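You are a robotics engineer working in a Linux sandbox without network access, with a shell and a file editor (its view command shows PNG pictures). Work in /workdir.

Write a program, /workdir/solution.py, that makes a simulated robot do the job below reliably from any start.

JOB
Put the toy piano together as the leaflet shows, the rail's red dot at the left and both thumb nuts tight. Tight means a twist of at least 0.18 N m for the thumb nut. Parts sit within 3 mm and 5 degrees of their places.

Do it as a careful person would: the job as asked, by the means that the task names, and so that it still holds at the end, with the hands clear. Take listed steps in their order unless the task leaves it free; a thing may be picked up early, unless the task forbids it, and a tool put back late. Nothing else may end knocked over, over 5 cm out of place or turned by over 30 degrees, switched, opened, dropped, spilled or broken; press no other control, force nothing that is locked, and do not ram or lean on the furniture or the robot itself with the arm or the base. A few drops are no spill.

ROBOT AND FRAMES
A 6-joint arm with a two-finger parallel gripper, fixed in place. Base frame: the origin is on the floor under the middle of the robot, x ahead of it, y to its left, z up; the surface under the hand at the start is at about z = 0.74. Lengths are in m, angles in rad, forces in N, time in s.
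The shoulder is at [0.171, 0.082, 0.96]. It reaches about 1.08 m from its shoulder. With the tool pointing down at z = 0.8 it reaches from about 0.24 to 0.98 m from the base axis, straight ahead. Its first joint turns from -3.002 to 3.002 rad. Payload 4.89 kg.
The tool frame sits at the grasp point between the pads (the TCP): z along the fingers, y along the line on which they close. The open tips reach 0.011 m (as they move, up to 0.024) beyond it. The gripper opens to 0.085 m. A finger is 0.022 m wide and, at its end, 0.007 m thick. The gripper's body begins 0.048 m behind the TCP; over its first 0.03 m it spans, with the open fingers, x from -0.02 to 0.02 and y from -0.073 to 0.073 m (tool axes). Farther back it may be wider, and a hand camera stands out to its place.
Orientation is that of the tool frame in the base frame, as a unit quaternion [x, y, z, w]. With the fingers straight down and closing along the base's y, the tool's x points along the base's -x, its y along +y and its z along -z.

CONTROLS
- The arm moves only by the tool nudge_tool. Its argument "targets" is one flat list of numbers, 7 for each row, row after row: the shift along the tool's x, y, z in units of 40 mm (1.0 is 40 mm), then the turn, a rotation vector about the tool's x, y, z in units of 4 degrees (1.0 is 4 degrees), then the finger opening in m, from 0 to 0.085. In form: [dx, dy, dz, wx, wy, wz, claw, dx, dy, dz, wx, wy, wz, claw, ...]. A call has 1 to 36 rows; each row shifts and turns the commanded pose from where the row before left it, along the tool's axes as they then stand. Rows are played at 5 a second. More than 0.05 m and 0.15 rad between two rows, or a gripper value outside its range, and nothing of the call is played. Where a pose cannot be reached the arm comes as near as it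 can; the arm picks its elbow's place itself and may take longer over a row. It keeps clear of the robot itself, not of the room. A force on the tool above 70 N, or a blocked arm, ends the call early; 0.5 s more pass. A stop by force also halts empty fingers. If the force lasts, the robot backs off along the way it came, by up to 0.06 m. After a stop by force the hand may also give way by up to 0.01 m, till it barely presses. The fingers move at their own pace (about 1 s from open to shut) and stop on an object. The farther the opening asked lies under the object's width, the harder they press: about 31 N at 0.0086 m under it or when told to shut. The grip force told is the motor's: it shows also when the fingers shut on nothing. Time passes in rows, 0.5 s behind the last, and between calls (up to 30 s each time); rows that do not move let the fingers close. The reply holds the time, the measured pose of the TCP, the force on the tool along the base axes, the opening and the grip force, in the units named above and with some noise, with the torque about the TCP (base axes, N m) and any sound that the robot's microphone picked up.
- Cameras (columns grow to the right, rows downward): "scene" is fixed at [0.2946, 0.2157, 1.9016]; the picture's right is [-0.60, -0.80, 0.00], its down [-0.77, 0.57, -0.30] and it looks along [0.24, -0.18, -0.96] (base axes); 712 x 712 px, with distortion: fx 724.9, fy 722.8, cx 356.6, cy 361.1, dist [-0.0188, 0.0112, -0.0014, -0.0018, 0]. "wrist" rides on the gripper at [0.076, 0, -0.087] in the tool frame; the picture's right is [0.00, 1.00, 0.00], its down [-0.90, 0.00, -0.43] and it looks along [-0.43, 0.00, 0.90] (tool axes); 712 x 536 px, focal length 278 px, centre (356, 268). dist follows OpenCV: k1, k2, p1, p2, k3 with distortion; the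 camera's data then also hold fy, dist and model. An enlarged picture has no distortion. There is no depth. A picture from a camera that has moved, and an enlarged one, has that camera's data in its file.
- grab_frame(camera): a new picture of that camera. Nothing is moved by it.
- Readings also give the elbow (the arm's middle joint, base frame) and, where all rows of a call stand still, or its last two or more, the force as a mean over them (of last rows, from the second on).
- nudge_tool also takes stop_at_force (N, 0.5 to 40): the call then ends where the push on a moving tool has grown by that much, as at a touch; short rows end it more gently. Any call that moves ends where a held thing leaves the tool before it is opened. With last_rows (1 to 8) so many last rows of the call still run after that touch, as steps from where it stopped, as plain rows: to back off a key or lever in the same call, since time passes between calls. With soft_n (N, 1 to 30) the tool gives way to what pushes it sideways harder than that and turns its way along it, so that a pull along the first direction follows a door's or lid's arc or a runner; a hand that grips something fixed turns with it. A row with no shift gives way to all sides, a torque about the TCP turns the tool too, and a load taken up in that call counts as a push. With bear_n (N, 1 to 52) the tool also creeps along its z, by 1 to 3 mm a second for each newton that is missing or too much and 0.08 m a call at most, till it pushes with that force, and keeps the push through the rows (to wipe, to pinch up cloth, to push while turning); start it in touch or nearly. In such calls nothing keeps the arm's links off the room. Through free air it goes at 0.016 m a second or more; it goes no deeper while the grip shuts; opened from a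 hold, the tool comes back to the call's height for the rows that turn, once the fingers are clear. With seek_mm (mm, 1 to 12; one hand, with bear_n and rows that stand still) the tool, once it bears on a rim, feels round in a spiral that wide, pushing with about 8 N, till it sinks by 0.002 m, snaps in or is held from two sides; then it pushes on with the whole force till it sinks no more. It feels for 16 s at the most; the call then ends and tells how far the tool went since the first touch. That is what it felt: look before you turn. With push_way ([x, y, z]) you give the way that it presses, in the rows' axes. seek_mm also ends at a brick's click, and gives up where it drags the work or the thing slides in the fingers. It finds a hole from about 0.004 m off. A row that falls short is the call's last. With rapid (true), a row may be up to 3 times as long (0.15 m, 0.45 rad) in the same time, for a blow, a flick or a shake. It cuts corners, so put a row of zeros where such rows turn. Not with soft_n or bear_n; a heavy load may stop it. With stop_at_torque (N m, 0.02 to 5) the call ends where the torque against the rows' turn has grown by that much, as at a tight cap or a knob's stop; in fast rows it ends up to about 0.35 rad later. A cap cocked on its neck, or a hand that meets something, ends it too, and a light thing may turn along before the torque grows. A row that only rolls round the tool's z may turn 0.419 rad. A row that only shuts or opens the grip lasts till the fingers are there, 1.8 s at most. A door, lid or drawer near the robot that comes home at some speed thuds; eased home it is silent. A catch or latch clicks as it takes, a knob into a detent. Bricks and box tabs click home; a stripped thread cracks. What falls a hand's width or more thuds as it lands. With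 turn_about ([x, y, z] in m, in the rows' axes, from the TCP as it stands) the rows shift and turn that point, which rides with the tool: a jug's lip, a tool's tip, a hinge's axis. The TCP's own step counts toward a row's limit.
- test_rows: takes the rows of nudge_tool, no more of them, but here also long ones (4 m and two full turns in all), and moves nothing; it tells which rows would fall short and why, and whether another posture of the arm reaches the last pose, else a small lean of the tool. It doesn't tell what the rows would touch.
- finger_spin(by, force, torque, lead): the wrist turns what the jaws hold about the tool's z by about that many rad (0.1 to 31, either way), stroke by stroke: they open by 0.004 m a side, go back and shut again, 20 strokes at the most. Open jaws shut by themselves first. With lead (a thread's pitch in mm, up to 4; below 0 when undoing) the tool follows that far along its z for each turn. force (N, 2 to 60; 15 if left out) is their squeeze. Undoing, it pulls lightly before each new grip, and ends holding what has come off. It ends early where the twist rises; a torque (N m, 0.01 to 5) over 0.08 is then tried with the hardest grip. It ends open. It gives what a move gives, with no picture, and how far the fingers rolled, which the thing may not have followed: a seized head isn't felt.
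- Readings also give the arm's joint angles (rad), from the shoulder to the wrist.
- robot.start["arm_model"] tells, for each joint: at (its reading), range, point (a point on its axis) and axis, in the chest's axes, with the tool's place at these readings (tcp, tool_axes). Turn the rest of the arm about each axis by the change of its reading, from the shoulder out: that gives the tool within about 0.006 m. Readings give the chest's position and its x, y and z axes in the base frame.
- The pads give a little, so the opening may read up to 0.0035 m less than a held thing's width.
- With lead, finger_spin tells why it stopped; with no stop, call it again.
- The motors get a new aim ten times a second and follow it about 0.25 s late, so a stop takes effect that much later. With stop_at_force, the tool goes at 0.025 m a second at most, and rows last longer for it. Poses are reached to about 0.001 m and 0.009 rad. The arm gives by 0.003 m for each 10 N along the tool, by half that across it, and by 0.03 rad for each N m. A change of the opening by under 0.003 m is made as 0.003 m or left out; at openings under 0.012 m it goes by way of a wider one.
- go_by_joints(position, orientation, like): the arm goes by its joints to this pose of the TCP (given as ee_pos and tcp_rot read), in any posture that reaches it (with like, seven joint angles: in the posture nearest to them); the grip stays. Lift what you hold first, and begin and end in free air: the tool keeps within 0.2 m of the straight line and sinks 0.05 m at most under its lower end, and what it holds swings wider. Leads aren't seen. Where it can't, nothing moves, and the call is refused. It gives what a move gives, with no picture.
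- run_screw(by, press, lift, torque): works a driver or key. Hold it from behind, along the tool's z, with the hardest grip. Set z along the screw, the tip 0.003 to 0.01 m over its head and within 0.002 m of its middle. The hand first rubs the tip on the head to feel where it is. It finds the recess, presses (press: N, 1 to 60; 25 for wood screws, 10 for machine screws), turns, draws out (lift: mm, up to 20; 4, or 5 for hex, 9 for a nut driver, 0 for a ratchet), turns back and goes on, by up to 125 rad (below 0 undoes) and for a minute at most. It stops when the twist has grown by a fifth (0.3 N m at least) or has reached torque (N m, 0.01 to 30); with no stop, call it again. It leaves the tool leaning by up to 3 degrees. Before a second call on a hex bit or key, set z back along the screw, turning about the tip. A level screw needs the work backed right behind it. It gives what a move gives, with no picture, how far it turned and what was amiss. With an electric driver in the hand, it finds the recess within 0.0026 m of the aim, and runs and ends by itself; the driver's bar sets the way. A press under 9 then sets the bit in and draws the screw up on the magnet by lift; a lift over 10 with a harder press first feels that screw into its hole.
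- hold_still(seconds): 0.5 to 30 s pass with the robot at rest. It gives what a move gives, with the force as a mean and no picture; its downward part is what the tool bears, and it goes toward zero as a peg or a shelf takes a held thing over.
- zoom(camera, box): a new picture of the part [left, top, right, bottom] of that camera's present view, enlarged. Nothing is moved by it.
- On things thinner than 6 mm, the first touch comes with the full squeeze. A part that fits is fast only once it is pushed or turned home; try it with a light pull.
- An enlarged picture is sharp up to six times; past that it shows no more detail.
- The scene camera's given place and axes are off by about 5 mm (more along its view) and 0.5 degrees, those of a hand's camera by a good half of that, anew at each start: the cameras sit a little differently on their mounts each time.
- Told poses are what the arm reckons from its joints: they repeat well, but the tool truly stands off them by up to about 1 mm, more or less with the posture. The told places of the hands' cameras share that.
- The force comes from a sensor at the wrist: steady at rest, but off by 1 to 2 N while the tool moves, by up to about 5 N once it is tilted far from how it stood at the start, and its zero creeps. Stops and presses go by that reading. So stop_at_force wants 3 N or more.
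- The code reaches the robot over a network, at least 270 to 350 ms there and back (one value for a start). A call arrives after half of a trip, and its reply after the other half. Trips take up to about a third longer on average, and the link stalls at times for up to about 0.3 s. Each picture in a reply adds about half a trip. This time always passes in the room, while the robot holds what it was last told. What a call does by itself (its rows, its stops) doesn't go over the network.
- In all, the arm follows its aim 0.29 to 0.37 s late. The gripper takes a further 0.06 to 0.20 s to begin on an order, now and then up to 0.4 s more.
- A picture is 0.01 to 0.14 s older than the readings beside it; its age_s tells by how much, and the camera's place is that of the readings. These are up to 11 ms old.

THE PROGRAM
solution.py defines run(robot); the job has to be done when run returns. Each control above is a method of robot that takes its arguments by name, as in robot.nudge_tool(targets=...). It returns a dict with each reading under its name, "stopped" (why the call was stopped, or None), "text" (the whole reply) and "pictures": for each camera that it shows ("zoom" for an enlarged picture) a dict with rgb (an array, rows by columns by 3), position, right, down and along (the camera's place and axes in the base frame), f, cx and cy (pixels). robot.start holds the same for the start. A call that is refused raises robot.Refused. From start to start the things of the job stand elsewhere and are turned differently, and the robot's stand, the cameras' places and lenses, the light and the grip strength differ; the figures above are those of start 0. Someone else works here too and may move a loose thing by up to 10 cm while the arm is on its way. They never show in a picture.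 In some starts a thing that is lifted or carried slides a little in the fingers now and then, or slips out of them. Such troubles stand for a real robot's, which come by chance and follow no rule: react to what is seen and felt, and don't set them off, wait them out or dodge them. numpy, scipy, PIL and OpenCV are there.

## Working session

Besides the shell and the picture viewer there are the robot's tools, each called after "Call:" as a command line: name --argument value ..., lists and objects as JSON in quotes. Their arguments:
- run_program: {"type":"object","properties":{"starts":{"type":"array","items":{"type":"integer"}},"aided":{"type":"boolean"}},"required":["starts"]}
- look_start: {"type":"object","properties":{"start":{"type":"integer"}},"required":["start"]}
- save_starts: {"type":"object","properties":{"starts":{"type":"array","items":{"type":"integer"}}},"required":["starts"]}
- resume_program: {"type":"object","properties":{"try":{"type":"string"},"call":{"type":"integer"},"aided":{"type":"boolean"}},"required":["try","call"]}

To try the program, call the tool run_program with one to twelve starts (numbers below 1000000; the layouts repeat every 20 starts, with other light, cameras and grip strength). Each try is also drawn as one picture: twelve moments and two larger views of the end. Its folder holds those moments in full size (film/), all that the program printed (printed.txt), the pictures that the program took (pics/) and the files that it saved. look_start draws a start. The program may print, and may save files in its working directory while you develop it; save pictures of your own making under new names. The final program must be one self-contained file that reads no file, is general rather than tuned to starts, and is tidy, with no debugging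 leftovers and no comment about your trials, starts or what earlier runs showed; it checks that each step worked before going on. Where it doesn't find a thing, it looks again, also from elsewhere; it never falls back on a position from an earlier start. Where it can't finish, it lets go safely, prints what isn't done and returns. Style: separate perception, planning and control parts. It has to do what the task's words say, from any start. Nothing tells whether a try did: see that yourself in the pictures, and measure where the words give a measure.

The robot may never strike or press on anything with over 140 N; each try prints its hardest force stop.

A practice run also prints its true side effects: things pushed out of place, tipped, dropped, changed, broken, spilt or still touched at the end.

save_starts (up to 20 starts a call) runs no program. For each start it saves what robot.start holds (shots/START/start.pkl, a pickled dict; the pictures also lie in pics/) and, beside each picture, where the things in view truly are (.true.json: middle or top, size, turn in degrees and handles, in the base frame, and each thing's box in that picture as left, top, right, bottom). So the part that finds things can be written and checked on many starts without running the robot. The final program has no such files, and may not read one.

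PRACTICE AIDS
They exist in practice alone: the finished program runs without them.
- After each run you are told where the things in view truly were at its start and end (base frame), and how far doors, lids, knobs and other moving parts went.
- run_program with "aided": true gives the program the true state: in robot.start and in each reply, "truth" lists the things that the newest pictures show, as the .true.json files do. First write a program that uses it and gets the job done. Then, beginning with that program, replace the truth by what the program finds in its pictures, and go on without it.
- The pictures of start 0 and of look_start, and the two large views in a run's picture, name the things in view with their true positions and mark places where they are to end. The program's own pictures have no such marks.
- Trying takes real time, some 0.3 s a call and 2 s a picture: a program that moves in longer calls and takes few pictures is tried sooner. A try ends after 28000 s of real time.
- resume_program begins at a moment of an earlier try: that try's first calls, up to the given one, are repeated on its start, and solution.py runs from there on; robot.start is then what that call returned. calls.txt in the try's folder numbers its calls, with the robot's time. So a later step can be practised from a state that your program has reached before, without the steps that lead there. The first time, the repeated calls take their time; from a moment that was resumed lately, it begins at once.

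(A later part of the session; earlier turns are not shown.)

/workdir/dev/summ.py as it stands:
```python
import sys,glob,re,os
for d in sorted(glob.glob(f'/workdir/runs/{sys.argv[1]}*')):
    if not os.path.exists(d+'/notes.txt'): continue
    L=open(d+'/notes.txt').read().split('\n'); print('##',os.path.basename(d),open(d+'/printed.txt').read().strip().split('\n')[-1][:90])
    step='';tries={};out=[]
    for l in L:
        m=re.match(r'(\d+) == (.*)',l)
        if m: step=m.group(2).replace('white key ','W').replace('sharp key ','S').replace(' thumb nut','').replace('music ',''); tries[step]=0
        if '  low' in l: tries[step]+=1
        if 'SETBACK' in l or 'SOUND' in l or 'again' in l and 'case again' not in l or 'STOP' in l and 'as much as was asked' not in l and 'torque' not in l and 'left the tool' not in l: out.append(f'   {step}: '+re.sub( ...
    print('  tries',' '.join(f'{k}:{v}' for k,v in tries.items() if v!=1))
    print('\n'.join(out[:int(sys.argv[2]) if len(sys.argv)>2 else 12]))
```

Call:
run_program --starts '[410,411,412,413,414,415,416,417,418,419,425,428]'

```text
start 410: the program ran to its end; ended at 1025 s after 448 calls; force stops 0; side effects: none; picture: runs/032_start410/film.png
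truly, at the start (base frame, m): toy piano case middle [0.624, -0.07, 0.819], turned -90.0 degrees; right-notched piano key middle [0.559, -0.288, 0.757], turned -88.0 degrees; twin-notched piano key middle [0.559, 0.096, 0.757], turned -92.0 degrees; left-notched piano key middle [0.559, 0.254, 0.757], turned -88.0 degrees; right-notched piano key middle [0.559, 0.148, 0.757], turned -92.0 degrees; twin-notched piano key middle [0.559, -0.394, 0.757], turned -88.0 degrees; twin-notched piano key middle [0.559, 0.202, 0.757], turned -92.0 degrees; left-notched piano key middle [0.559, -0.235, 0.757], turned -88.0 degrees; plain piano key middle [0.559, -0.34, 0.757], turned -92.0 degrees; sharp piano key middle [0.589, 0.336, 0.763], turned -117.0 degrees; sharp piano key middle [0.433, 0.277, 0.754], turned -176.0 degrees; sharp piano key middle [0.459, 0.359, 0.759], turned 119.0 degrees; sharp piano key middle [0.445, -0.432, 0.754], turned 100.0 degrees; sharp piano key middle [0.504, -0.502, 0.763], turned -56.0 degrees; key rail middle [0.67, -0.35, 0.756], turned -90.0 degrees; music rest middle [0.674, 0.17, 0.787], turned -90.0 degrees
truly, at the end (base frame, m): toy piano case middle [0.624, -0.07, 0.819], turned -90.0 degrees; right-notched piano key middle [0.589, -0.057, 0.773], turned -90.0 degrees; twin-notched piano key middle [0.589, -0.011, 0.773], turned -90.0 degrees; left-notched piano key middle [0.588, -0.128, 0.773], turned -90.0 degrees; right-notched piano key middle [0.589, 0.013, 0.773], turned -90.0 degrees; twin-notched piano key middle [0.588, -0.105, 0.773], turned -90.0 degrees; twin-notched piano key middle [0.589, -0.081, 0.773], turned -91.0 degrees; left-notched piano key middle [0.589, -0.034, 0.773], turned -90.0 degrees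; plain piano key middle [0.588, -0.152, 0.773], turned -90.0 degrees; sharp piano key middle [0.611, -0.023, 0.779], turned -90.0 degrees; sharp piano key middle [0.611, 0.001, 0.779], turned -90.0 degrees; sharp piano key middle [0.611, -0.116, 0.779], turned -91.0 degrees; sharp piano key middle [0.611, -0.07, 0.779], turned -90.0 degrees; sharp piano key middle [0.611, -0.093, 0.779], turned -90.0 degrees; key rail middle [0.637, -0.07, 0.79], turned -90.0 degrees; music rest middle [0.698, -0.07, 0.915], turned -90.0 degrees
Setback with the twin-notched key: the part slipped out of the fingers
The piano is put together.

start 411: the program ran to its end; ended at 1323 s after 606 calls; force stops 0; side effects: none; picture: runs/032_start411/film.png
truly, at the start (base frame, m): toy piano case middle [0.774, -0.07, 0.819], turned -90.0 degrees; right-notched piano key middle [0.709, -0.288, 0.757], turned -88.0 degrees; twin-notched piano key middle [0.709, 0.096, 0.757], turned -92.0 degrees; left-notched piano key middle [0.709, 0.254, 0.757], turned -88.0 degrees; right-notched piano key middle [0.69, 0.14, 0.757], turned -93.0 degrees; twin-notched piano key middle [0.562, -0.356, 0.748], turned 177.0 degrees; twin-notched piano key middle [0.709, 0.202, 0.757], turned -92.0 degrees; left-notched piano key middle [0.709, -0.235, 0.757], turned -88.0 degrees; plain piano key middle [0.709, -0.34, 0.757], turned -92.0 degrees; sharp piano key middle [0.571, 0.241, 0.754], turned 17.0 degrees; sharp piano key middle [0.709, 0.337, 0.763], turned -91.0 degrees; sharp piano key middle [0.709, 0.376, 0.763], turned -89.0 degrees; sharp piano key middle [0.692, -0.412, 0.763], turned 24.0 degrees; sharp piano key middle [0.709, -0.482, 0.763], turned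 -89.0 degrees; key rail middle [0.82, -0.35, 0.756], turned -90.0 degrees; music rest middle [0.824, 0.17, 0.787], turned -90.0 degrees
truly, at the end (base frame, m): toy piano case middle [0.774, -0.07, 0.819], turned -90.0 degrees; right-notched piano key middle [0.739, -0.058, 0.773], turned -90.0 degrees; twin-notched piano key middle [0.739, -0.105, 0.773], turned -90.0 degrees; left-notched piano key middle [0.739, -0.129, 0.773], turned -90.0 degrees; right-notched piano key middle [0.739, 0.012, 0.773], turned -90.0 degrees; twin-notched piano key middle [0.739, -0.082, 0.773], turned -90.0 degrees; twin-notched piano key middle [0.739, -0.011, 0.773], turned -90.0 degrees; left-notched piano key middle [0.739, -0.035, 0.773], turned -90.0 degrees; plain piano key middle [0.738, -0.152, 0.773], turned -90.0 degrees; sharp piano key middle [0.761, 0.001, 0.779], turned -90.0 degrees; sharp piano key middle [0.761, -0.023, 0.779], turned -90.0 degrees; sharp piano key middle [0.761, -0.117, 0.779], turned -90.0 degrees; sharp piano key middle [0.761, -0.07, 0.779], turned -90.0 degrees; sharp piano key middle [0.761, -0.093, 0.779], turned -90.0 degrees; key rail middle [0.787, -0.07, 0.79], turned -90.0 degrees; music rest middle [0.848, -0.071, 0.915], turned -90.0 degrees
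Setback with the twin-notched key: the part slipped out of the fingers
Setback with the twin-notched key: the part slipped out of the fingers
Setback with the twin-notched key: the part slipped out of the fingers
The piano is put together.

start 412: the program ran to its end; ended at 1885 s after 737 calls; force stops 0; side effects: none; picture: runs/032_start412/film.png
truly, at the start (base frame, m): toy piano case middle [0.498, -0.526, 0.819], turned -135.0 degrees; right-notched piano key middle [0.252, -0.746, 0.757], turned 48.0 degrees; twin-notched piano key middle [0.569, -0.363, 0.757], turned -137.0 degrees; left-notched piano key middle [0.681, -0.251, 0.757], turned -133.0 degrees; right-notched piano key middle [0.606, -0.326, 0.757], turned -137.0 degrees; twin-notched piano key middle [0.15, -0.632, 0.754], turned 45.0 degrees; twin-notched piano key middle [0.644, -0.288, 0.757], turned -137.0 degrees; left-notched piano key middle [0.278, -0.555, 0.757], turned -141.0 degrees; plain piano key middle [0.261, -0.671, 0.757], turned -137.0 degrees; sharp piano key middle [0.729, -0.244, 0.763], turned 49.0 degrees; sharp piano key middle [0.649, -0.148, 0.759], turned 59.0 degrees; sharp piano key middle [0.786, -0.181, 0.763], turned -22.0 degrees; sharp piano key middle [0.19, -0.742, 0.763], turned -136.0 degrees; sharp piano key middle [0.038, -0.698, 0.754], turned 148.0 degrees; key rail middle [0.19, -0.859, 0.756], turned -65.0 degrees; music rest middle [0.703, -0.392, 0.787], turned -135.0 degrees
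truly, at the end (base frame, m): toy piano case middle [0.497, -0.526, 0.819], turned -135.0 degrees; right-notched piano key middle [0.481, -0.493, 0.773], turned -135.0 degrees; twin-notched piano key middle [0.514, -0.46, 0.773], turned -135.0 degrees; left-notched piano key middle [0.431, -0.542, 0.773], turned -136.0 degrees; right-notched piano key middle [0.531, -0.443, 0.773], turned -135.0 degrees; twin-notched piano key middle [0.447, -0.526, 0.773], turned -135.0 degrees; twin-notched piano key middle [0.464, -0.51, 0.773], turned -135.0 degrees; left-notched piano key middle [0.498, -0.476, 0.773], turned -135.0 degrees; plain piano key middle [0.414, -0.559, 0.773], turned -135.0 degrees; sharp piano key middle [0.538, -0.467, 0.779], turned -135.0 degrees; sharp piano key middle [0.521, -0.483, 0.779], turned -135.0 degrees; sharp piano key middle [0.454, -0.55, 0.779], turned -135.0 degrees; sharp piano key middle [0.488, -0.517, 0.779], turned -136.0 degrees; sharp piano key middle [0.472, -0.534, 0.779], turned -136.0 degrees; key rail middle [0.506, -0.536, 0.79], turned -135.0 degrees; music rest middle [0.55, -0.578, 0.915], turned -135.0 degrees
Setback with the right-notched key: the right-notched key has been moved
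Setback with the rail: the part slipped out of the fingers
Setback with the music rest: the music rest isn't where it was
The piano is put together.

start 413: the program ran to its end; ended at 1591 s after 698 calls; force stops 0; side effects: none; picture: runs/032_start413/film.png
truly, at the start (base frame, m): toy piano case middle [0.427, -0.526, 0.819], turned -135.0 degrees; right-notched piano key middle [0.227, -0.635, 0.757], turned -133.0 degrees; twin-notched piano key middle [0.498, -0.363, 0.757], turned -137.0 degrees; left-notched piano key middle [0.481, -0.155, 0.748], turned -71.0 degrees; right-notched piano key middle [0.536, -0.325, 0.757], turned -137.0 degrees; twin-notched piano key middle [0.152, -0.71, 0.757], turned -133.0 degrees; twin-notched piano key middle [0.573, -0.288, 0.757], turned -137.0 degrees; left-notched piano key middle [0.264, -0.597, 0.757], turned -133.0 degrees; plain piano key middle [0.19, -0.671, 0.757], turned -137.0 degrees; sharp piano key middle [0.662, -0.281, 0.763], turned -91.0 degrees; sharp piano key middle [0.669, -0.192, 0.763], turned -136.0 degrees; sharp piano key middle [0.697, -0.165, 0.763], turned -134.0 degrees; sharp piano key middle [0.12, -0.742, 0.763], turned -136.0 degrees; sharp piano key middle [0.016, -0.635, 0.754], turned 112.0 degrees; key rail middle [0.267, -0.835, 0.756], turned 43.0 degrees; music rest middle [0.632, -0.391, 0.787], turned -135.0 degrees
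truly, at the end (base frame, m): toy piano case middle [0.434, -0.518, 0.819], turned -135.0 degrees; right-notched piano key middle [0.418, -0.485, 0.773], turned -135.0 degrees; twin-notched piano key middle [0.452, -0.452, 0.773], turned -135.0 degrees; left-notched piano key middle [0.368, -0.535, 0.773], turned -136.0 degrees; right-notched piano key middle [0.468, -0.435, 0.773], turned -135.0 degrees; twin-notched piano key middle [0.385, -0.518, 0.773], turned -135.0 degrees; twin-notched piano key middle [0.401, -0.501, 0.773], turned -135.0 degrees; left-notched piano key middle [0.434, -0.468, 0.773], turned -135.0 degrees; plain piano key middle [0.351, -0.551, 0.773], turned -135.0 degrees; sharp piano key middle [0.475, -0.46, 0.779], turned -136.0 degrees; sharp piano key middle [0.459, -0.476, 0.779], turned -135.0 degrees; sharp piano key middle [0.392, -0.542, 0.779], turned -135.0 degrees; sharp piano key middle [0.426, -0.509, 0.779], turned -136.0 degrees; sharp piano key middle [0.409, -0.526, 0.779], turned -135.0 degrees; key rail middle [0.444, -0.528, 0.79], turned -135.0 degrees; music rest middle [0.486, -0.571, 0.915], turned -135.0 degrees
Setback with the right-notched key: the right-notched key has been moved
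Setback with the rail: the rail doesn't go in
Setback with the thumb nut: the thumb nut has been moved
Setback with the thumb nut: the thumb nut has been moved
Setback with the thumb nut: the thumb nut has been moved
The piano is put together.

start 414: the program ran to its end; ended at 1167 s after 536 calls; force stops 0; side effects: none; picture: runs/032_start414/film.png
truly, at the start (base frame, m): toy piano case middle [0.624, 0.13, 0.819], turned -90.0 degrees; right-notched piano key middle [0.516, -0.088, 0.757], turned 93.0 degrees; twin-notched piano key middle [0.559, 0.296, 0.757], turned -92.0 degrees; left-notched piano key middle [0.559, 0.454, 0.757], turned -88.0 degrees; right-notched piano key middle [0.559, 0.349, 0.757], turned -92.0 degrees; twin-notched piano key middle [0.559, -0.194, 0.757], turned -88.0 degrees; twin-notched piano key middle [0.436, 0.468, 0.748], turned -167.0 degrees; left-notched piano key middle [0.559, -0.035, 0.757], turned -88.0 degrees; plain piano key middle [0.559, -0.14, 0.757], turned -92.0 degrees; sharp piano key middle [0.559, 0.498, 0.763], turned -89.0 degrees; sharp piano key middle [0.559, 0.537, 0.763], turned -91.0 degrees; sharp piano key middle [0.559, 0.576, 0.763], turned -89.0 degrees; sharp piano key middle [0.414, -0.301, 0.754], turned -98.0 degrees; sharp piano key middle [0.431, -0.187, 0.754], turned 131.0 degrees; key rail middle [0.686, -0.246, 0.756], turned -83.0 degrees; music rest middle [0.674, 0.37, 0.787], turned -90.0 degrees
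truly, at the end (base frame, m): toy piano case middle [0.624, 0.129, 0.819], turned -90.0 degrees; right-notched piano key middle [0.589, 0.141, 0.773], turned -90.0 degrees; twin-notched piano key middle [0.589, 0.188, 0.773], turned -90.0 degrees; left-notched piano key middle [0.589, 0.071, 0.773], turned -90.0 degrees; right-notched piano key middle [0.589, 0.212, 0.773], turned -90.0 degrees; twin-notched piano key middle [0.588, 0.117, 0.773], turned -90.0 degrees; twin-notched piano key middle [0.589, 0.095, 0.773], turned -90.0 degrees; left-notched piano key middle [0.589, 0.165, 0.773], turned -90.0 degrees; plain piano key middle [0.589, 0.047, 0.773], turned -90.0 degrees; sharp piano key middle [0.611, 0.2, 0.779], turned -90.0 degrees; sharp piano key middle [0.611, 0.177, 0.779], turned -90.0 degrees; sharp piano key middle [0.611, 0.082, 0.779], turned -90.0 degrees; sharp piano key middle [0.611, 0.106, 0.779], turned -90.0 degrees; sharp piano key middle [0.611, 0.13, 0.779], turned -90.0 degrees; key rail middle [0.637, 0.129, 0.79], turned -90.0 degrees; music rest middle [0.698, 0.129, 0.915], turned -90.0 degrees
The piano is put together.

start 415: the program ran to its end; ended at 1195 s after 521 calls; force stops 0; side effects: none; picture: runs/032_start415/film.png
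truly, at the start (base frame, m): toy piano case middle [0.427, -0.526, 0.819], turned -135.0 degrees; right-notched piano key middle [0.227, -0.635, 0.757], turned -133.0 degrees; twin-notched piano key middle [0.498, -0.363, 0.757], turned -137.0 degrees; left-notched piano key middle [0.576, -0.186, 0.757], turned -117.0 degrees; right-notched piano key middle [0.536, -0.325, 0.757], turned -137.0 degrees; twin-notched piano key middle [0.143, -0.7, 0.757], turned 60.0 degrees; twin-notched piano key middle [0.573, -0.288, 0.757], turned -137.0 degrees; left-notched piano key middle [0.264, -0.597, 0.757], turned -133.0 degrees; plain piano key middle [0.19, -0.671, 0.757], turned -137.0 degrees; sharp piano key middle [0.581, -0.066, 0.754], turned -54.0 degrees; sharp piano key middle [0.675, -0.167, 0.763], turned -107.0 degrees; sharp piano key middle [0.755, -0.215, 0.763], turned -52.0 degrees; sharp piano key middle [0.127, -0.779, 0.763], turned -102.0 degrees; sharp piano key middle [0.019, -0.72, 0.745], turned -142.0 degrees; key rail middle [0.25, -0.853, 0.756], turned 39.0 degrees; music rest middle [0.632, -0.391, 0.787], turned -135.0 degrees
truly, at the end (base frame, m): toy piano case middle [0.427, -0.526, 0.819], turned -135.0 degrees; right-notched piano key middle [0.41, -0.493, 0.773], turned -135.0 degrees; twin-notched piano key middle [0.444, -0.459, 0.773], turned -135.0 degrees; left-notched piano key middle [0.361, -0.542, 0.773], turned -135.0 degrees; right-notched piano key middle [0.46, -0.442, 0.773], turned -135.0 degrees; twin-notched piano key middle [0.377, -0.525, 0.773], turned -135.0 degrees; twin-notched piano key middle [0.394, -0.509, 0.773], turned -135.0 degrees; left-notched piano key middle [0.427, -0.476, 0.773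], turned -135.0 degrees; plain piano key middle [0.344, -0.559, 0.773], turned -135.0 degrees; sharp piano key middle [0.402, -0.533, 0.779], turned -135.0 degrees; sharp piano key middle [0.468, -0.467, 0.779], turned -135.0 degrees; sharp piano key middle [0.451, -0.483, 0.779], turned -135.0 degrees; sharp piano key middle [0.418, -0.517, 0.779], turned -135.0 degrees; sharp piano key middle [0.385, -0.55, 0.779], turned -135.0 degrees; key rail middle [0.436, -0.535, 0.79], turned -135.0 degrees; music rest middle [0.479, -0.578, 0.915], turned -135.0 degrees
The piano is put together.

start 416: the program ran to its end; ended at 1252 s after 530 calls; force stops 0; side effects: none; picture: runs/032_start416/film.png
truly, at the start (base frame, m): toy piano case middle [0.533, -0.491, 0.819], turned -135.0 degrees; right-notched piano key middle [0.434, -0.367, 0.75], turned 50.0 degrees; twin-notched piano key middle [0.604, -0.327, 0.757], turned -137.0 degrees; left-notched piano key middle [0.716, -0.216, 0.757], turned -133.0 degrees; right-notched piano key middle [0.642, -0.29, 0.757], turned -137.0 degrees; twin-notched piano key middle [0.258, -0.674, 0.757], turned -133.0 degrees; twin-notched piano key middle [0.669, -0.242, 0.757], turned 42.0 degrees; left-notched piano key middle [0.37, -0.562, 0.757], turned -133.0 degrees; plain piano key middle [0.296, -0.636, 0.757], turned -137.0 degrees; sharp piano key middle [0.748, -0.184, 0.763], turned -134.0 degrees; sharp piano key middle [0.79, -0.145, 0.763], turned -170.0 degrees; sharp piano key middle [0.738, -0.074, 0.745], turned -77.0 degrees; sharp piano key middle [0.226, -0.707, 0.763], turned -136.0 degrees; sharp piano key middle [0.149, -0.713, 0.763], turned -73.0 degrees; key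 rail middle [0.368, -0.721, 0.756], turned -135.0 degrees; music rest middle [0.738, -0.356, 0.787], turned -135.0 degrees
truly, at the end (base frame, m): toy piano case middle [0.532, -0.49, 0.819], turned -135.0 degrees; right-notched piano key middle [0.516, -0.457, 0.773], turned -135.0 degrees; twin-notched piano key middle [0.549, -0.424, 0.773], turned -135.0 degrees; left-notched piano key middle [0.466, -0.507, 0.773], turned -135.0 degrees; right-notched piano key middle [0.566, -0.407, 0.773], turned -135.0 degrees; twin-notched piano key middle [0.483, -0.491, 0.773], turned -135.0 degrees; twin-notched piano key middle [0.5, -0.474, 0.773], turned -135.0 degrees; left-notched piano key middle [0.532, -0.441, 0.773], turned -135.0 degrees; plain piano key middle [0.449, -0.524, 0.773], turned -134.0 degrees; sharp piano key middle [0.573, -0.431, 0.779], turned -135.0 degrees; sharp piano key middle [0.557, -0.448, 0.779], turned -135.0 degrees; sharp piano key middle [0.49, -0.515, 0.779], turned -135.0 degrees; sharp piano key middle [0.523, -0.481, 0.779], turned -135.0 degrees; sharp piano key middle [0.507, -0.498, 0.779], turned -134.0 degrees; key rail middle [0.541, -0.5, 0.79], turned -135.0 degrees; music rest middle [0.585, -0.542, 0.915], turned -135.0 degrees
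Setback with the left-notched key: the left-notched key has been moved
The piano is put together.

start 417: the program ran to its end; ended at 986 s after 442 calls; force stops 0; side effects: none; picture: runs/032_start417/film.png
truly, at the start (base frame, m): toy piano case middle [0.463, -0.561, 0.819], turned -135.0 degrees; right-notched piano key middle [0.262, -0.67, 0.757], turned -133.0 degrees; twin-notched piano key middle [0.534, -0.398, 0.757], turned -137.0 degrees; left-notched piano key middle [0.645, -0.286, 0.757], turned -133.0 degrees; right-notched piano key middle [0.571, -0.361, 0.757], turned -137.0 degrees; twin-notched piano key middle [0.187, -0.745, 0.757], turned -133.0 degrees; twin-notched piano key middle [0.609, -0.323, 0.757], turned -137.0 degrees; left-notched piano key middle [0.3, -0.632, 0.757], turned -133.0 degrees; plain piano key middle [0.226, -0.707, 0.757], turned -137.0 degrees; sharp piano key middle [0.677, -0.255, 0.763], turned -134.0 degrees; sharp piano key middle [0.666, -0.184, 0.763], turned -125.0 degrees; sharp piano key middle [0.574, -0.209, 0.754], turned 143.0 degrees; sharp piano key middle [0.169, -0.779, 0.763], turned 49.0 degrees; sharp piano key middle [0.126, -0.807, 0.763], turned -134.0 degrees; key rail middle [0.288, -0.845, 0.756], turned 69.0 degrees; music rest middle [0.668, -0.427, 0.787], turned -135.0 degrees
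truly, at the end (base frame, m): toy piano case middle [0.463, -0.561, 0.819], turned -135.0 degrees; right-notched piano key middle [0.446, -0.527, 0.773], turned -135.0 degrees; twin-notched piano key middle [0.48, -0.494, 0.773], turned -135.0 degrees; left-notched piano key middle [0.396, -0.578, 0.773], turned -135.0 degrees; right-notched piano key middle [0.496, -0.477, 0.773], turned -135.0 degrees; twin-notched piano key middle [0.413, -0.561, 0.773], turned -135.0 degrees; twin-notched piano key middle [0.429, -0.544, 0.773], turned -135.0 degrees; left-notched piano key middle [0.463, -0.511, 0.773], turned -135.0 degrees; plain piano key middle [0.38, -0.594, 0.773], turned -135.0 degrees; sharp piano key middle [0.486, -0.519, 0.779], turned -135.0 degrees; sharp piano key middle [0.42, -0.585, 0.779], turned -135.0 degrees; sharp piano key middle [0.503, -0.502, 0.779], turned -135.0 degrees; sharp piano key middle [0.454, -0.552, 0.779], turned -135.0 degrees; sharp piano key middle [0.437, -0.568, 0.779], turned -135.0 degrees; key rail middle [0.472, -0.569, 0.79], turned -135.0 degrees; music rest middle [0.514, -0.614, 0.915], turned -135.0 degrees
The piano is put together.

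start 418: the program ran to its end; ended at 1168 s after 546 calls; force stops 0; side effects: none; picture: runs/032_start418/film.png
truly, at the start (base frame, m): toy piano case middle [0.531, -0.498, 0.819], turned -136.0 degrees; right-notched piano key middle [0.33, -0.604, 0.757], turned -134.0 degrees; twin-notched piano key middle [0.604, -0.335, 0.757], turned -138.0 degrees; left-notched piano key middle [0.717, -0.225, 0.757], turned -134.0 degrees; right-notched piano key middle [0.642, -0.298, 0.757], turned -138.0 degrees; twin-notched piano key middle [0.209, -0.643, 0.757], turned -128.0 degrees; twin-notched piano key middle [0.68, -0.261, 0.757], turned -138.0 degrees; left-notched piano key middle [0.367, -0.567, 0.757], turned -134.0 degrees; plain piano key middle [0.292, -0.64, 0.757], turned -138.0 degrees; sharp piano key middle [0.809, -0.219, 0.763], turned -149.0 degrees; sharp piano key middle [0.713, -0.096, 0.759], turned 86.0 degrees; sharp piano key middle [0.805, -0.139, 0.763], turned -135.0 degrees; sharp piano key middle [0.118, -0.545, 0.754], turned 132.0 degrees; sharp piano key middle [0.22, -0.763, 0.763], turned 11.0 degrees; key rail middle [0.291, -0.835, 0.756], turned -134.0 degrees; music rest middle [0.738, -0.366, 0.787], turned -136.0 degrees
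truly, at the end (base frame, m): toy piano case middle [0.531, -0.498, 0.819], turned -136.0 degrees; right-notched piano key middle [0.515, -0.465, 0.773], turned -136.0 degrees; twin-notched piano key middle [0.548, -0.432, 0.773], turned -136.0 degrees; left-notched piano key middle [0.464, -0.514, 0.773], turned -136.0 degrees; right-notched piano key middle [0.565, -0.416, 0.773], turned -135.0 degrees; twin-notched piano key middle [0.481, -0.497, 0.773], turned -136.0 degrees; twin-notched piano key middle [0.498, -0.481, 0.773], turned -136.0 degrees; left-notched piano key middle [0.532, -0.448, 0.773], turned -136.0 degrees; plain piano key middle [0.447, -0.53, 0.773], turned -136.0 degrees; sharp piano key middle [0.572, -0.44, 0.779], turned -136.0 degrees; sharp piano key middle [0.555, -0.456, 0.779], turned -136.0 degrees; sharp piano key middle [0.488, -0.521, 0.779], turned -136.0 degrees; sharp piano key middle [0.505, -0.505, 0.779], turned -136.0 degrees; sharp piano key middle [0.522, -0.488, 0.779], turned -136.0 degrees; key rail middle [0.539, -0.507, 0.79], turned -136.0 degrees; music rest middle [0.582, -0.551, 0.915], turned -136.0 degrees
The piano is put together.

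start 419: the program ran to its end; ended at 1229 s after 548 calls; force stops 0; side effects: none; picture: runs/032_start419/film.png
truly, at the start (base frame, m): toy piano case middle [0.539, -0.562, 0.819], turned -135.0 degrees; right-notched piano key middle [0.339, -0.672, 0.757], turned -133.0 degrees; twin-notched piano key middle [0.61, -0.399, 0.757], turned -137.0 degrees; left-notched piano key middle [0.721, -0.287, 0.757], turned -133.0 degrees; right-notched piano key middle [0.647, -0.362, 0.757], turned -137.0 degrees; twin-notched piano key middle [0.264, -0.747, 0.757], turned -133.0 degrees; twin-notched piano key middle [0.685, -0.324, 0.757], turned -137.0 degrees; left-notched piano key middle [0.376, -0.634, 0.757], turned -133.0 degrees; plain piano key middle [0.083, -0.626, 0.748], turned -86.0 degrees; sharp piano key middle [0.688, -0.161, 0.754], turned 158.0 degrees; sharp piano key middle [0.78, -0.228, 0.763], turned -136.0 degrees; sharp piano key middle [0.808, -0.2, 0.763], turned -134.0 degrees; sharp piano key middle [0.216, -0.649, 0.754], turned -32.0 degrees; sharp piano key middle [0.197, -0.859, 0.763], turned -160.0 degrees; key rail middle [0.36, -0.85, 0.756], turned -123.0 degrees; music rest middle [0.744, -0.428, 0.787], turned -135.0 degrees
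truly, at the end (base frame, m): toy piano case middle [0.539, -0.562, 0.819], turned -135.0 degrees; right-notched piano key middle [0.523, -0.529, 0.773], turned -135.0 degrees; twin-notched piano key middle [0.556, -0.495, 0.773], turned -135.0 degrees; left-notched piano key middle [0.472, -0.578, 0.773], turned -135.0 degrees; right-notched piano key middle [0.572, -0.478, 0.773], turned -135.0 degrees; twin-notched piano key middle [0.489, -0.561, 0.773], turned -135.0 degrees; twin-notched piano key middle [0.506, -0.545, 0.773], turned -135.0 degrees; left-notched piano key middle [0.539, -0.512, 0.773], turned -135.0 degrees; plain piano key middle [0.456, -0.595, 0.773], turned -135.0 degrees; sharp piano key middle [0.53, -0.552, 0.779], turned -135.0 degrees; sharp piano key middle [0.58, -0.502, 0.779], turned -135.0 degrees; sharp piano key middle [0.497, -0.586, 0.779], turned -135.0 degrees; sharp piano key middle [0.563, -0.519, 0.779], turned -135.0 degrees; sharp piano key middle [0.513, -0.569, 0.779], turned -135.0 degrees; key rail middle [0.548, -0.571, 0.79], turned -135.0 degrees; music rest middle [0.592, -0.614, 0.915], turned -135.0 degrees
Setback with the thumb nut: there is no thumb nut that can be taken
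The piano is put together.

start 425: the program ran to its end; ended at 1624 s after 670 calls; force stops 0; side effects: none; picture: runs/032_start425/film.png
truly, at the start (base frame, m): toy piano case middle [0.629, 0.08, 0.819], turned -90.0 degrees; right-notched piano key middle [0.534, -0.144, 0.757], turned -102.0 degrees; twin-notched piano key middle [0.563, 0.245, 0.757], turned -92.0 degrees; left-notched piano key middle [0.537, 0.39, 0.757], turned -90.0 degrees; right-notched piano key middle [0.562, 0.298, 0.757], turned -92.0 degrees; twin-notched piano key middle [0.566, -0.245, 0.757], turned -88.0 degrees; twin-notched piano key middle [0.562, 0.351, 0.757], turned -92.0 degrees; left-notched piano key middle [0.565, -0.086, 0.757], turned -88.0 degrees; plain piano key middle [0.545, -0.368, 0.757], turned 0.0 degrees; sharp piano key middle [0.448, 0.477, 0.754], turned -83.0 degrees; sharp piano key middle [0.616, 0.467, 0.763], turned -1.0 degrees; sharp piano key middle [0.547, 0.498, 0.763], turned -20.0 degrees; sharp piano key middle [0.399, -0.269, 0.754], turned 151.0 degrees; sharp piano key middle [0.601, -0.358, 0.763], turned 157.0 degrees; key rail middle [0.705, -0.233, 0.756], turned -74.0 degrees; music rest middle [0.677, 0.32, 0.787], turned -90.0 degrees
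truly, at the end (base frame, m): toy piano case middle [0.629, 0.079, 0.819], turned -90.0 degrees; right-notched piano key middle [0.594, 0.091, 0.773], turned -90.0 degrees; twin-notched piano key middle [0.593, 0.137, 0.773], turned -89.0 degrees; left-notched piano key middle [0.594, 0.02, 0.773], turned -90.0 degrees; right-notched piano key middle [0.593, 0.161, 0.773], turned -90.0 degrees; twin-notched piano key middle [0.593, 0.067, 0.773], turned -90.0 degrees; twin-notched piano key middle [0.594, 0.044, 0.773], turned -90.0 degrees; left-notched piano key middle [0.593, 0.114, 0.773], turned -90.0 degrees; plain piano key middle [0.594, -0.003, 0.773], turned -90.0 degrees; sharp piano key middle [0.616, 0.032, 0.779], turned -90.0 degrees; sharp piano key middle [0.615, 0.149, 0.779], turned -89.0 degrees; sharp piano key middle [0.615, 0.126, 0.779], turned -90.0 degrees; sharp piano key middle [0.615, 0.079, 0.779], turned -90.0 degrees; sharp piano key middle [0.616, 0.056, 0.779], turned -90.0 degrees; key rail middle [0.641, 0.079, 0.79], turned -90.0 degrees; music rest middle [0.703, 0.079, 0.915], turned 90.0 degrees
Setback with the right-notched key: the part slipped out of the fingers
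Setback with the twin-notched key: the part slipped out of the fingers
Setback with the rail: the rail isn't seen in the hand
Setback with the music rest: the music rest isn't where it was
The piano is put together.

start 428: the program ran to its end; ended at 1825 s after 710 calls; force stops 0; side effects: none; picture: runs/032_start428/film.png
truly, at the start (base frame, m): toy piano case middle [0.463, -0.561, 0.819], turned -135.0 degrees; right-notched piano key middle [0.332, -0.466, 0.75], turned 40.0 degrees; twin-notched piano key middle [0.52, -0.406, 0.757], turned -138.0 degrees; left-notched piano key middle [0.643, -0.283, 0.757], turned 36.0 degrees; right-notched piano key middle [0.655, -0.4, 0.757], turned 134.0 degrees; twin-notched piano key middle [0.187, -0.745, 0.757], turned -133.0 degrees; twin-notched piano key middle [0.609, -0.323, 0.757], turned -137.0 degrees; left-notched piano key middle [0.3, -0.628, 0.757], turned 37.0 degrees; plain piano key middle [0.226, -0.707, 0.757], turned -137.0 degrees; sharp piano key middle [0.729, -0.317, 0.763], turned -49.0 degrees; sharp piano key middle [0.704, -0.228, 0.763], turned -136.0 degrees; sharp piano key middle [0.781, -0.2, 0.745], turned 68.0 degrees; sharp piano key middle [0.158, -0.832, 0.763], turned 170.0 degrees; sharp piano key middle [0.068, -0.758, 0.762], turned 28.0 degrees; key rail middle [0.26, -0.866, 0.756], turned -127.0 degrees; music rest middle [0.668, -0.427, 0.787], turned -135.0 degrees
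truly, at the end (base frame, m): toy piano case middle [0.463, -0.561, 0.819], turned -135.0 degrees; right-notched piano key middle [0.497, -0.478, 0.773], turned -135.0 degrees; twin-notched piano key middle [0.48, -0.496, 0.773], turned -135.0 degrees; left-notched piano key middle [0.396, -0.578, 0.773], turned -135.0 degrees; right-notched piano key middle [0.447, -0.529, 0.773], turned -135.0 degrees; twin-notched piano key middle [0.414, -0.562, 0.773], turned -135.0 degrees; twin-notched piano key middle [0.43, -0.545, 0.773], turned -135.0 degrees; left-notched piano key middle [0.463, -0.512, 0.773], turned -136.0 degrees; plain piano key middle [0.38, -0.595, 0.773], turned -135.0 degrees; sharp piano key middle [0.503, -0.502, 0.779], turned -135.0 degrees; sharp piano key middle [0.487, -0.519, 0.779], turned -135.0 degrees; sharp piano key middle [0.421, -0.585, 0.779], turned -134.0 degrees; sharp piano key middle [0.454, -0.552, 0.779], turned -135.0 degrees; sharp piano key middle [0.437, -0.568, 0.779], turned -135.0 degrees; key rail middle [0.423, -0.53, 0.8], turned -95.0 degrees; music rest middle [0.668, -0.427, 0.787], turned -135.0 degrees
Setback with the right-notched key: the right-notched key isn't seen in the hand
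Setback with the rail: the part slipped out of the fingers
Setback with the rail: the part slipped out of the fingers
Setback with the rail: there is no rail that can be taken
Setback with the rail: the grip failed
Setback with the rail: the part slipped out of the fingers
Setback with the rail: there is no rail that can be taken
Setback with the rail: the part slipped out of the fingers
Setback with the rail: the rail isn't where it was
Not done: rail, left thumb nut, right thumb nut, music rest
```

```bash
cd /workdir; python3 dev/summ.py 032 | cut -c1-150
```

```text
## 032_start410 The piano is put together.
  tries S2:2
   W5: 122 SETBACK the part slipped out of the fingers
## 032_start411 The piano is put together.
  tries 
   W2: 89 SETBACK the part slipped out of the fingers
   W2: 115 SETBACK the part slipped out of the fingers
   W5: 199 SETBACK the part slipped out of the fingers
## 032_start412 The piano is put together.
  tries rest:2
   W1: 151 SETBACK the right-notched key has been moved
   S1: 344 check again 0.62 [0.8 -0.8 0.6 1.5 -1.0 -0.1]
   rail: 423 SETBACK the part slipped out of the fingers
   rest: 692 SETBACK the music rest isn't where it was
## 032_start413 The piano is put together.
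  tries rail:17
   W4: 92 SETBACK the right-notched key has been moved
   rail: 440 SETBACK the rail doesn't go in
   left: 482 SETBACK the thumb nut has been moved
   left: 504 SETBACK the thumb nut has been moved
   right: 595 SETBACK the thumb nut has been moved
## 032_start414 The piano is put together.
  tries S3:2 S5:3

## 032_start415 The piano is put together.
  tries S5:4
   S2: 232 check again 0.64 [0.1 -0.2 0.3 0.7 -0.1 -0.0]
## 032_start416 The piano is put together.
  tries S4:2
   W3: 92 SETBACK the left-notched key has been moved
## 032_start417 The piano is put together.
  tries S4:2

## 032_start418 The piano is put together.
  tries S1:2

## 032_start419 The piano is put together.
  tries S2:2 S4:3
   right: 403 SETBACK there is no thumb nut that can be taken
## 032_start425 The piano is put together.
  tries S2:4 S3:3
   W4: 107 SETBACK the part slipped out of the fingers
   W5: 172 SETBACK the part slipped out of the fingers
   S3: 372 check again 0.63 [-1.1 -0.3 0.0 1.1 2.4 -0.1]
   rail: 430 SETBACK the rail isn't seen in the hand
   rest: 635 SETBACK the music rest isn't where it was
## 032_start428 Not done: rail, left thumb nut, right thumb nut, music rest
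  tries rail:0
   W1: 95 SETBACK the right-notched key isn't seen in the hand
   rail: 444 SETBACK the part slipped out of the fingers
   rail: 469 SETBACK the part slipped out of the fingers
   rail: 510 SETBACK there is no rail that can be taken
   rail: 574 SETBACK the grip failed
   rail: 599 SETBACK the part slipped out of the fingers
   rail: 640 SETBACK there is no rail that can be taken
   rail: 689 SETBACK the part slipped out of the fingers
   rail: 708 SETBACK the rail isn't where it was
```

```bash
cd /workdir; ls; ls dev dev/src runs | head -120; wc -l dev/src/*.py
```

```text
backup
dev
pics
runs
shots
solution.py
start0
dev:
ba.py
basic.py
build.sh
cal.pkl
calib.py
collect.py
devtools.py
lib.py
mont.py
pics.py
resume.sh
resume.txt
resume_code.txt
src
summ.py
x1.py
x2.py
x3.py
x4.py
x5.py
x6.py
x7.py
x8.py
x9.py

dev/src:
a_geometry.py
b_models.py
c1_fitting.py
c2_finding.py
c3_strays.py
d1_routes.py
d2_grips.py
e_control.py
f_job.py

runs:
002_start0
003_start0
004_start0
005_start0
006_start0
007_start100
007_start101
007_start102
007_start103
007_start104
007_start105
007_start106
007_start107
007_start108
007_start109
008_start127
009_start102
009_start109
009_start125
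009_start128
009_start132
009_start135
009_start136
010_start0
011_start0
012_start0
013_start0
014_start0
015_start0
016_start0
017_start0
018_start0
019_start102
019_start109
019_start135
020_start202
020_start205
020_start207
020_start208
020_start210
020_start213
020_start216
020_start219
021_start0
022_start135
022_start205
022_start207
022_start213
022_start216
023_start220
023_start221
023_start223
023_start224
023_start226
023_start229
023_start231
023_start233
023_start234
023_start237
024_start240
024_start241
024_start243
024_start244
024_start246
024_start251
024_start254
024_start257
025_start300
025_start302
025_start305
025_start307
025_start308
025_start311
025_start315
025_start316
026_start302
027_start307
028_start400
028_start401
028_start402
028_start403
028_start404
   173 dev/src/a_geometry.py
   170 dev/src/b_models.py
   231 dev/src/c1_fitting.py
   429 dev/src/c2_finding.py
   113 dev/src/c3_strays.py
   200 dev/src/d1_routes.py
   407 dev/src/d2_grips.py
   144 dev/src/e_control.py
   497 dev/src/f_job.py
  2364 total
```

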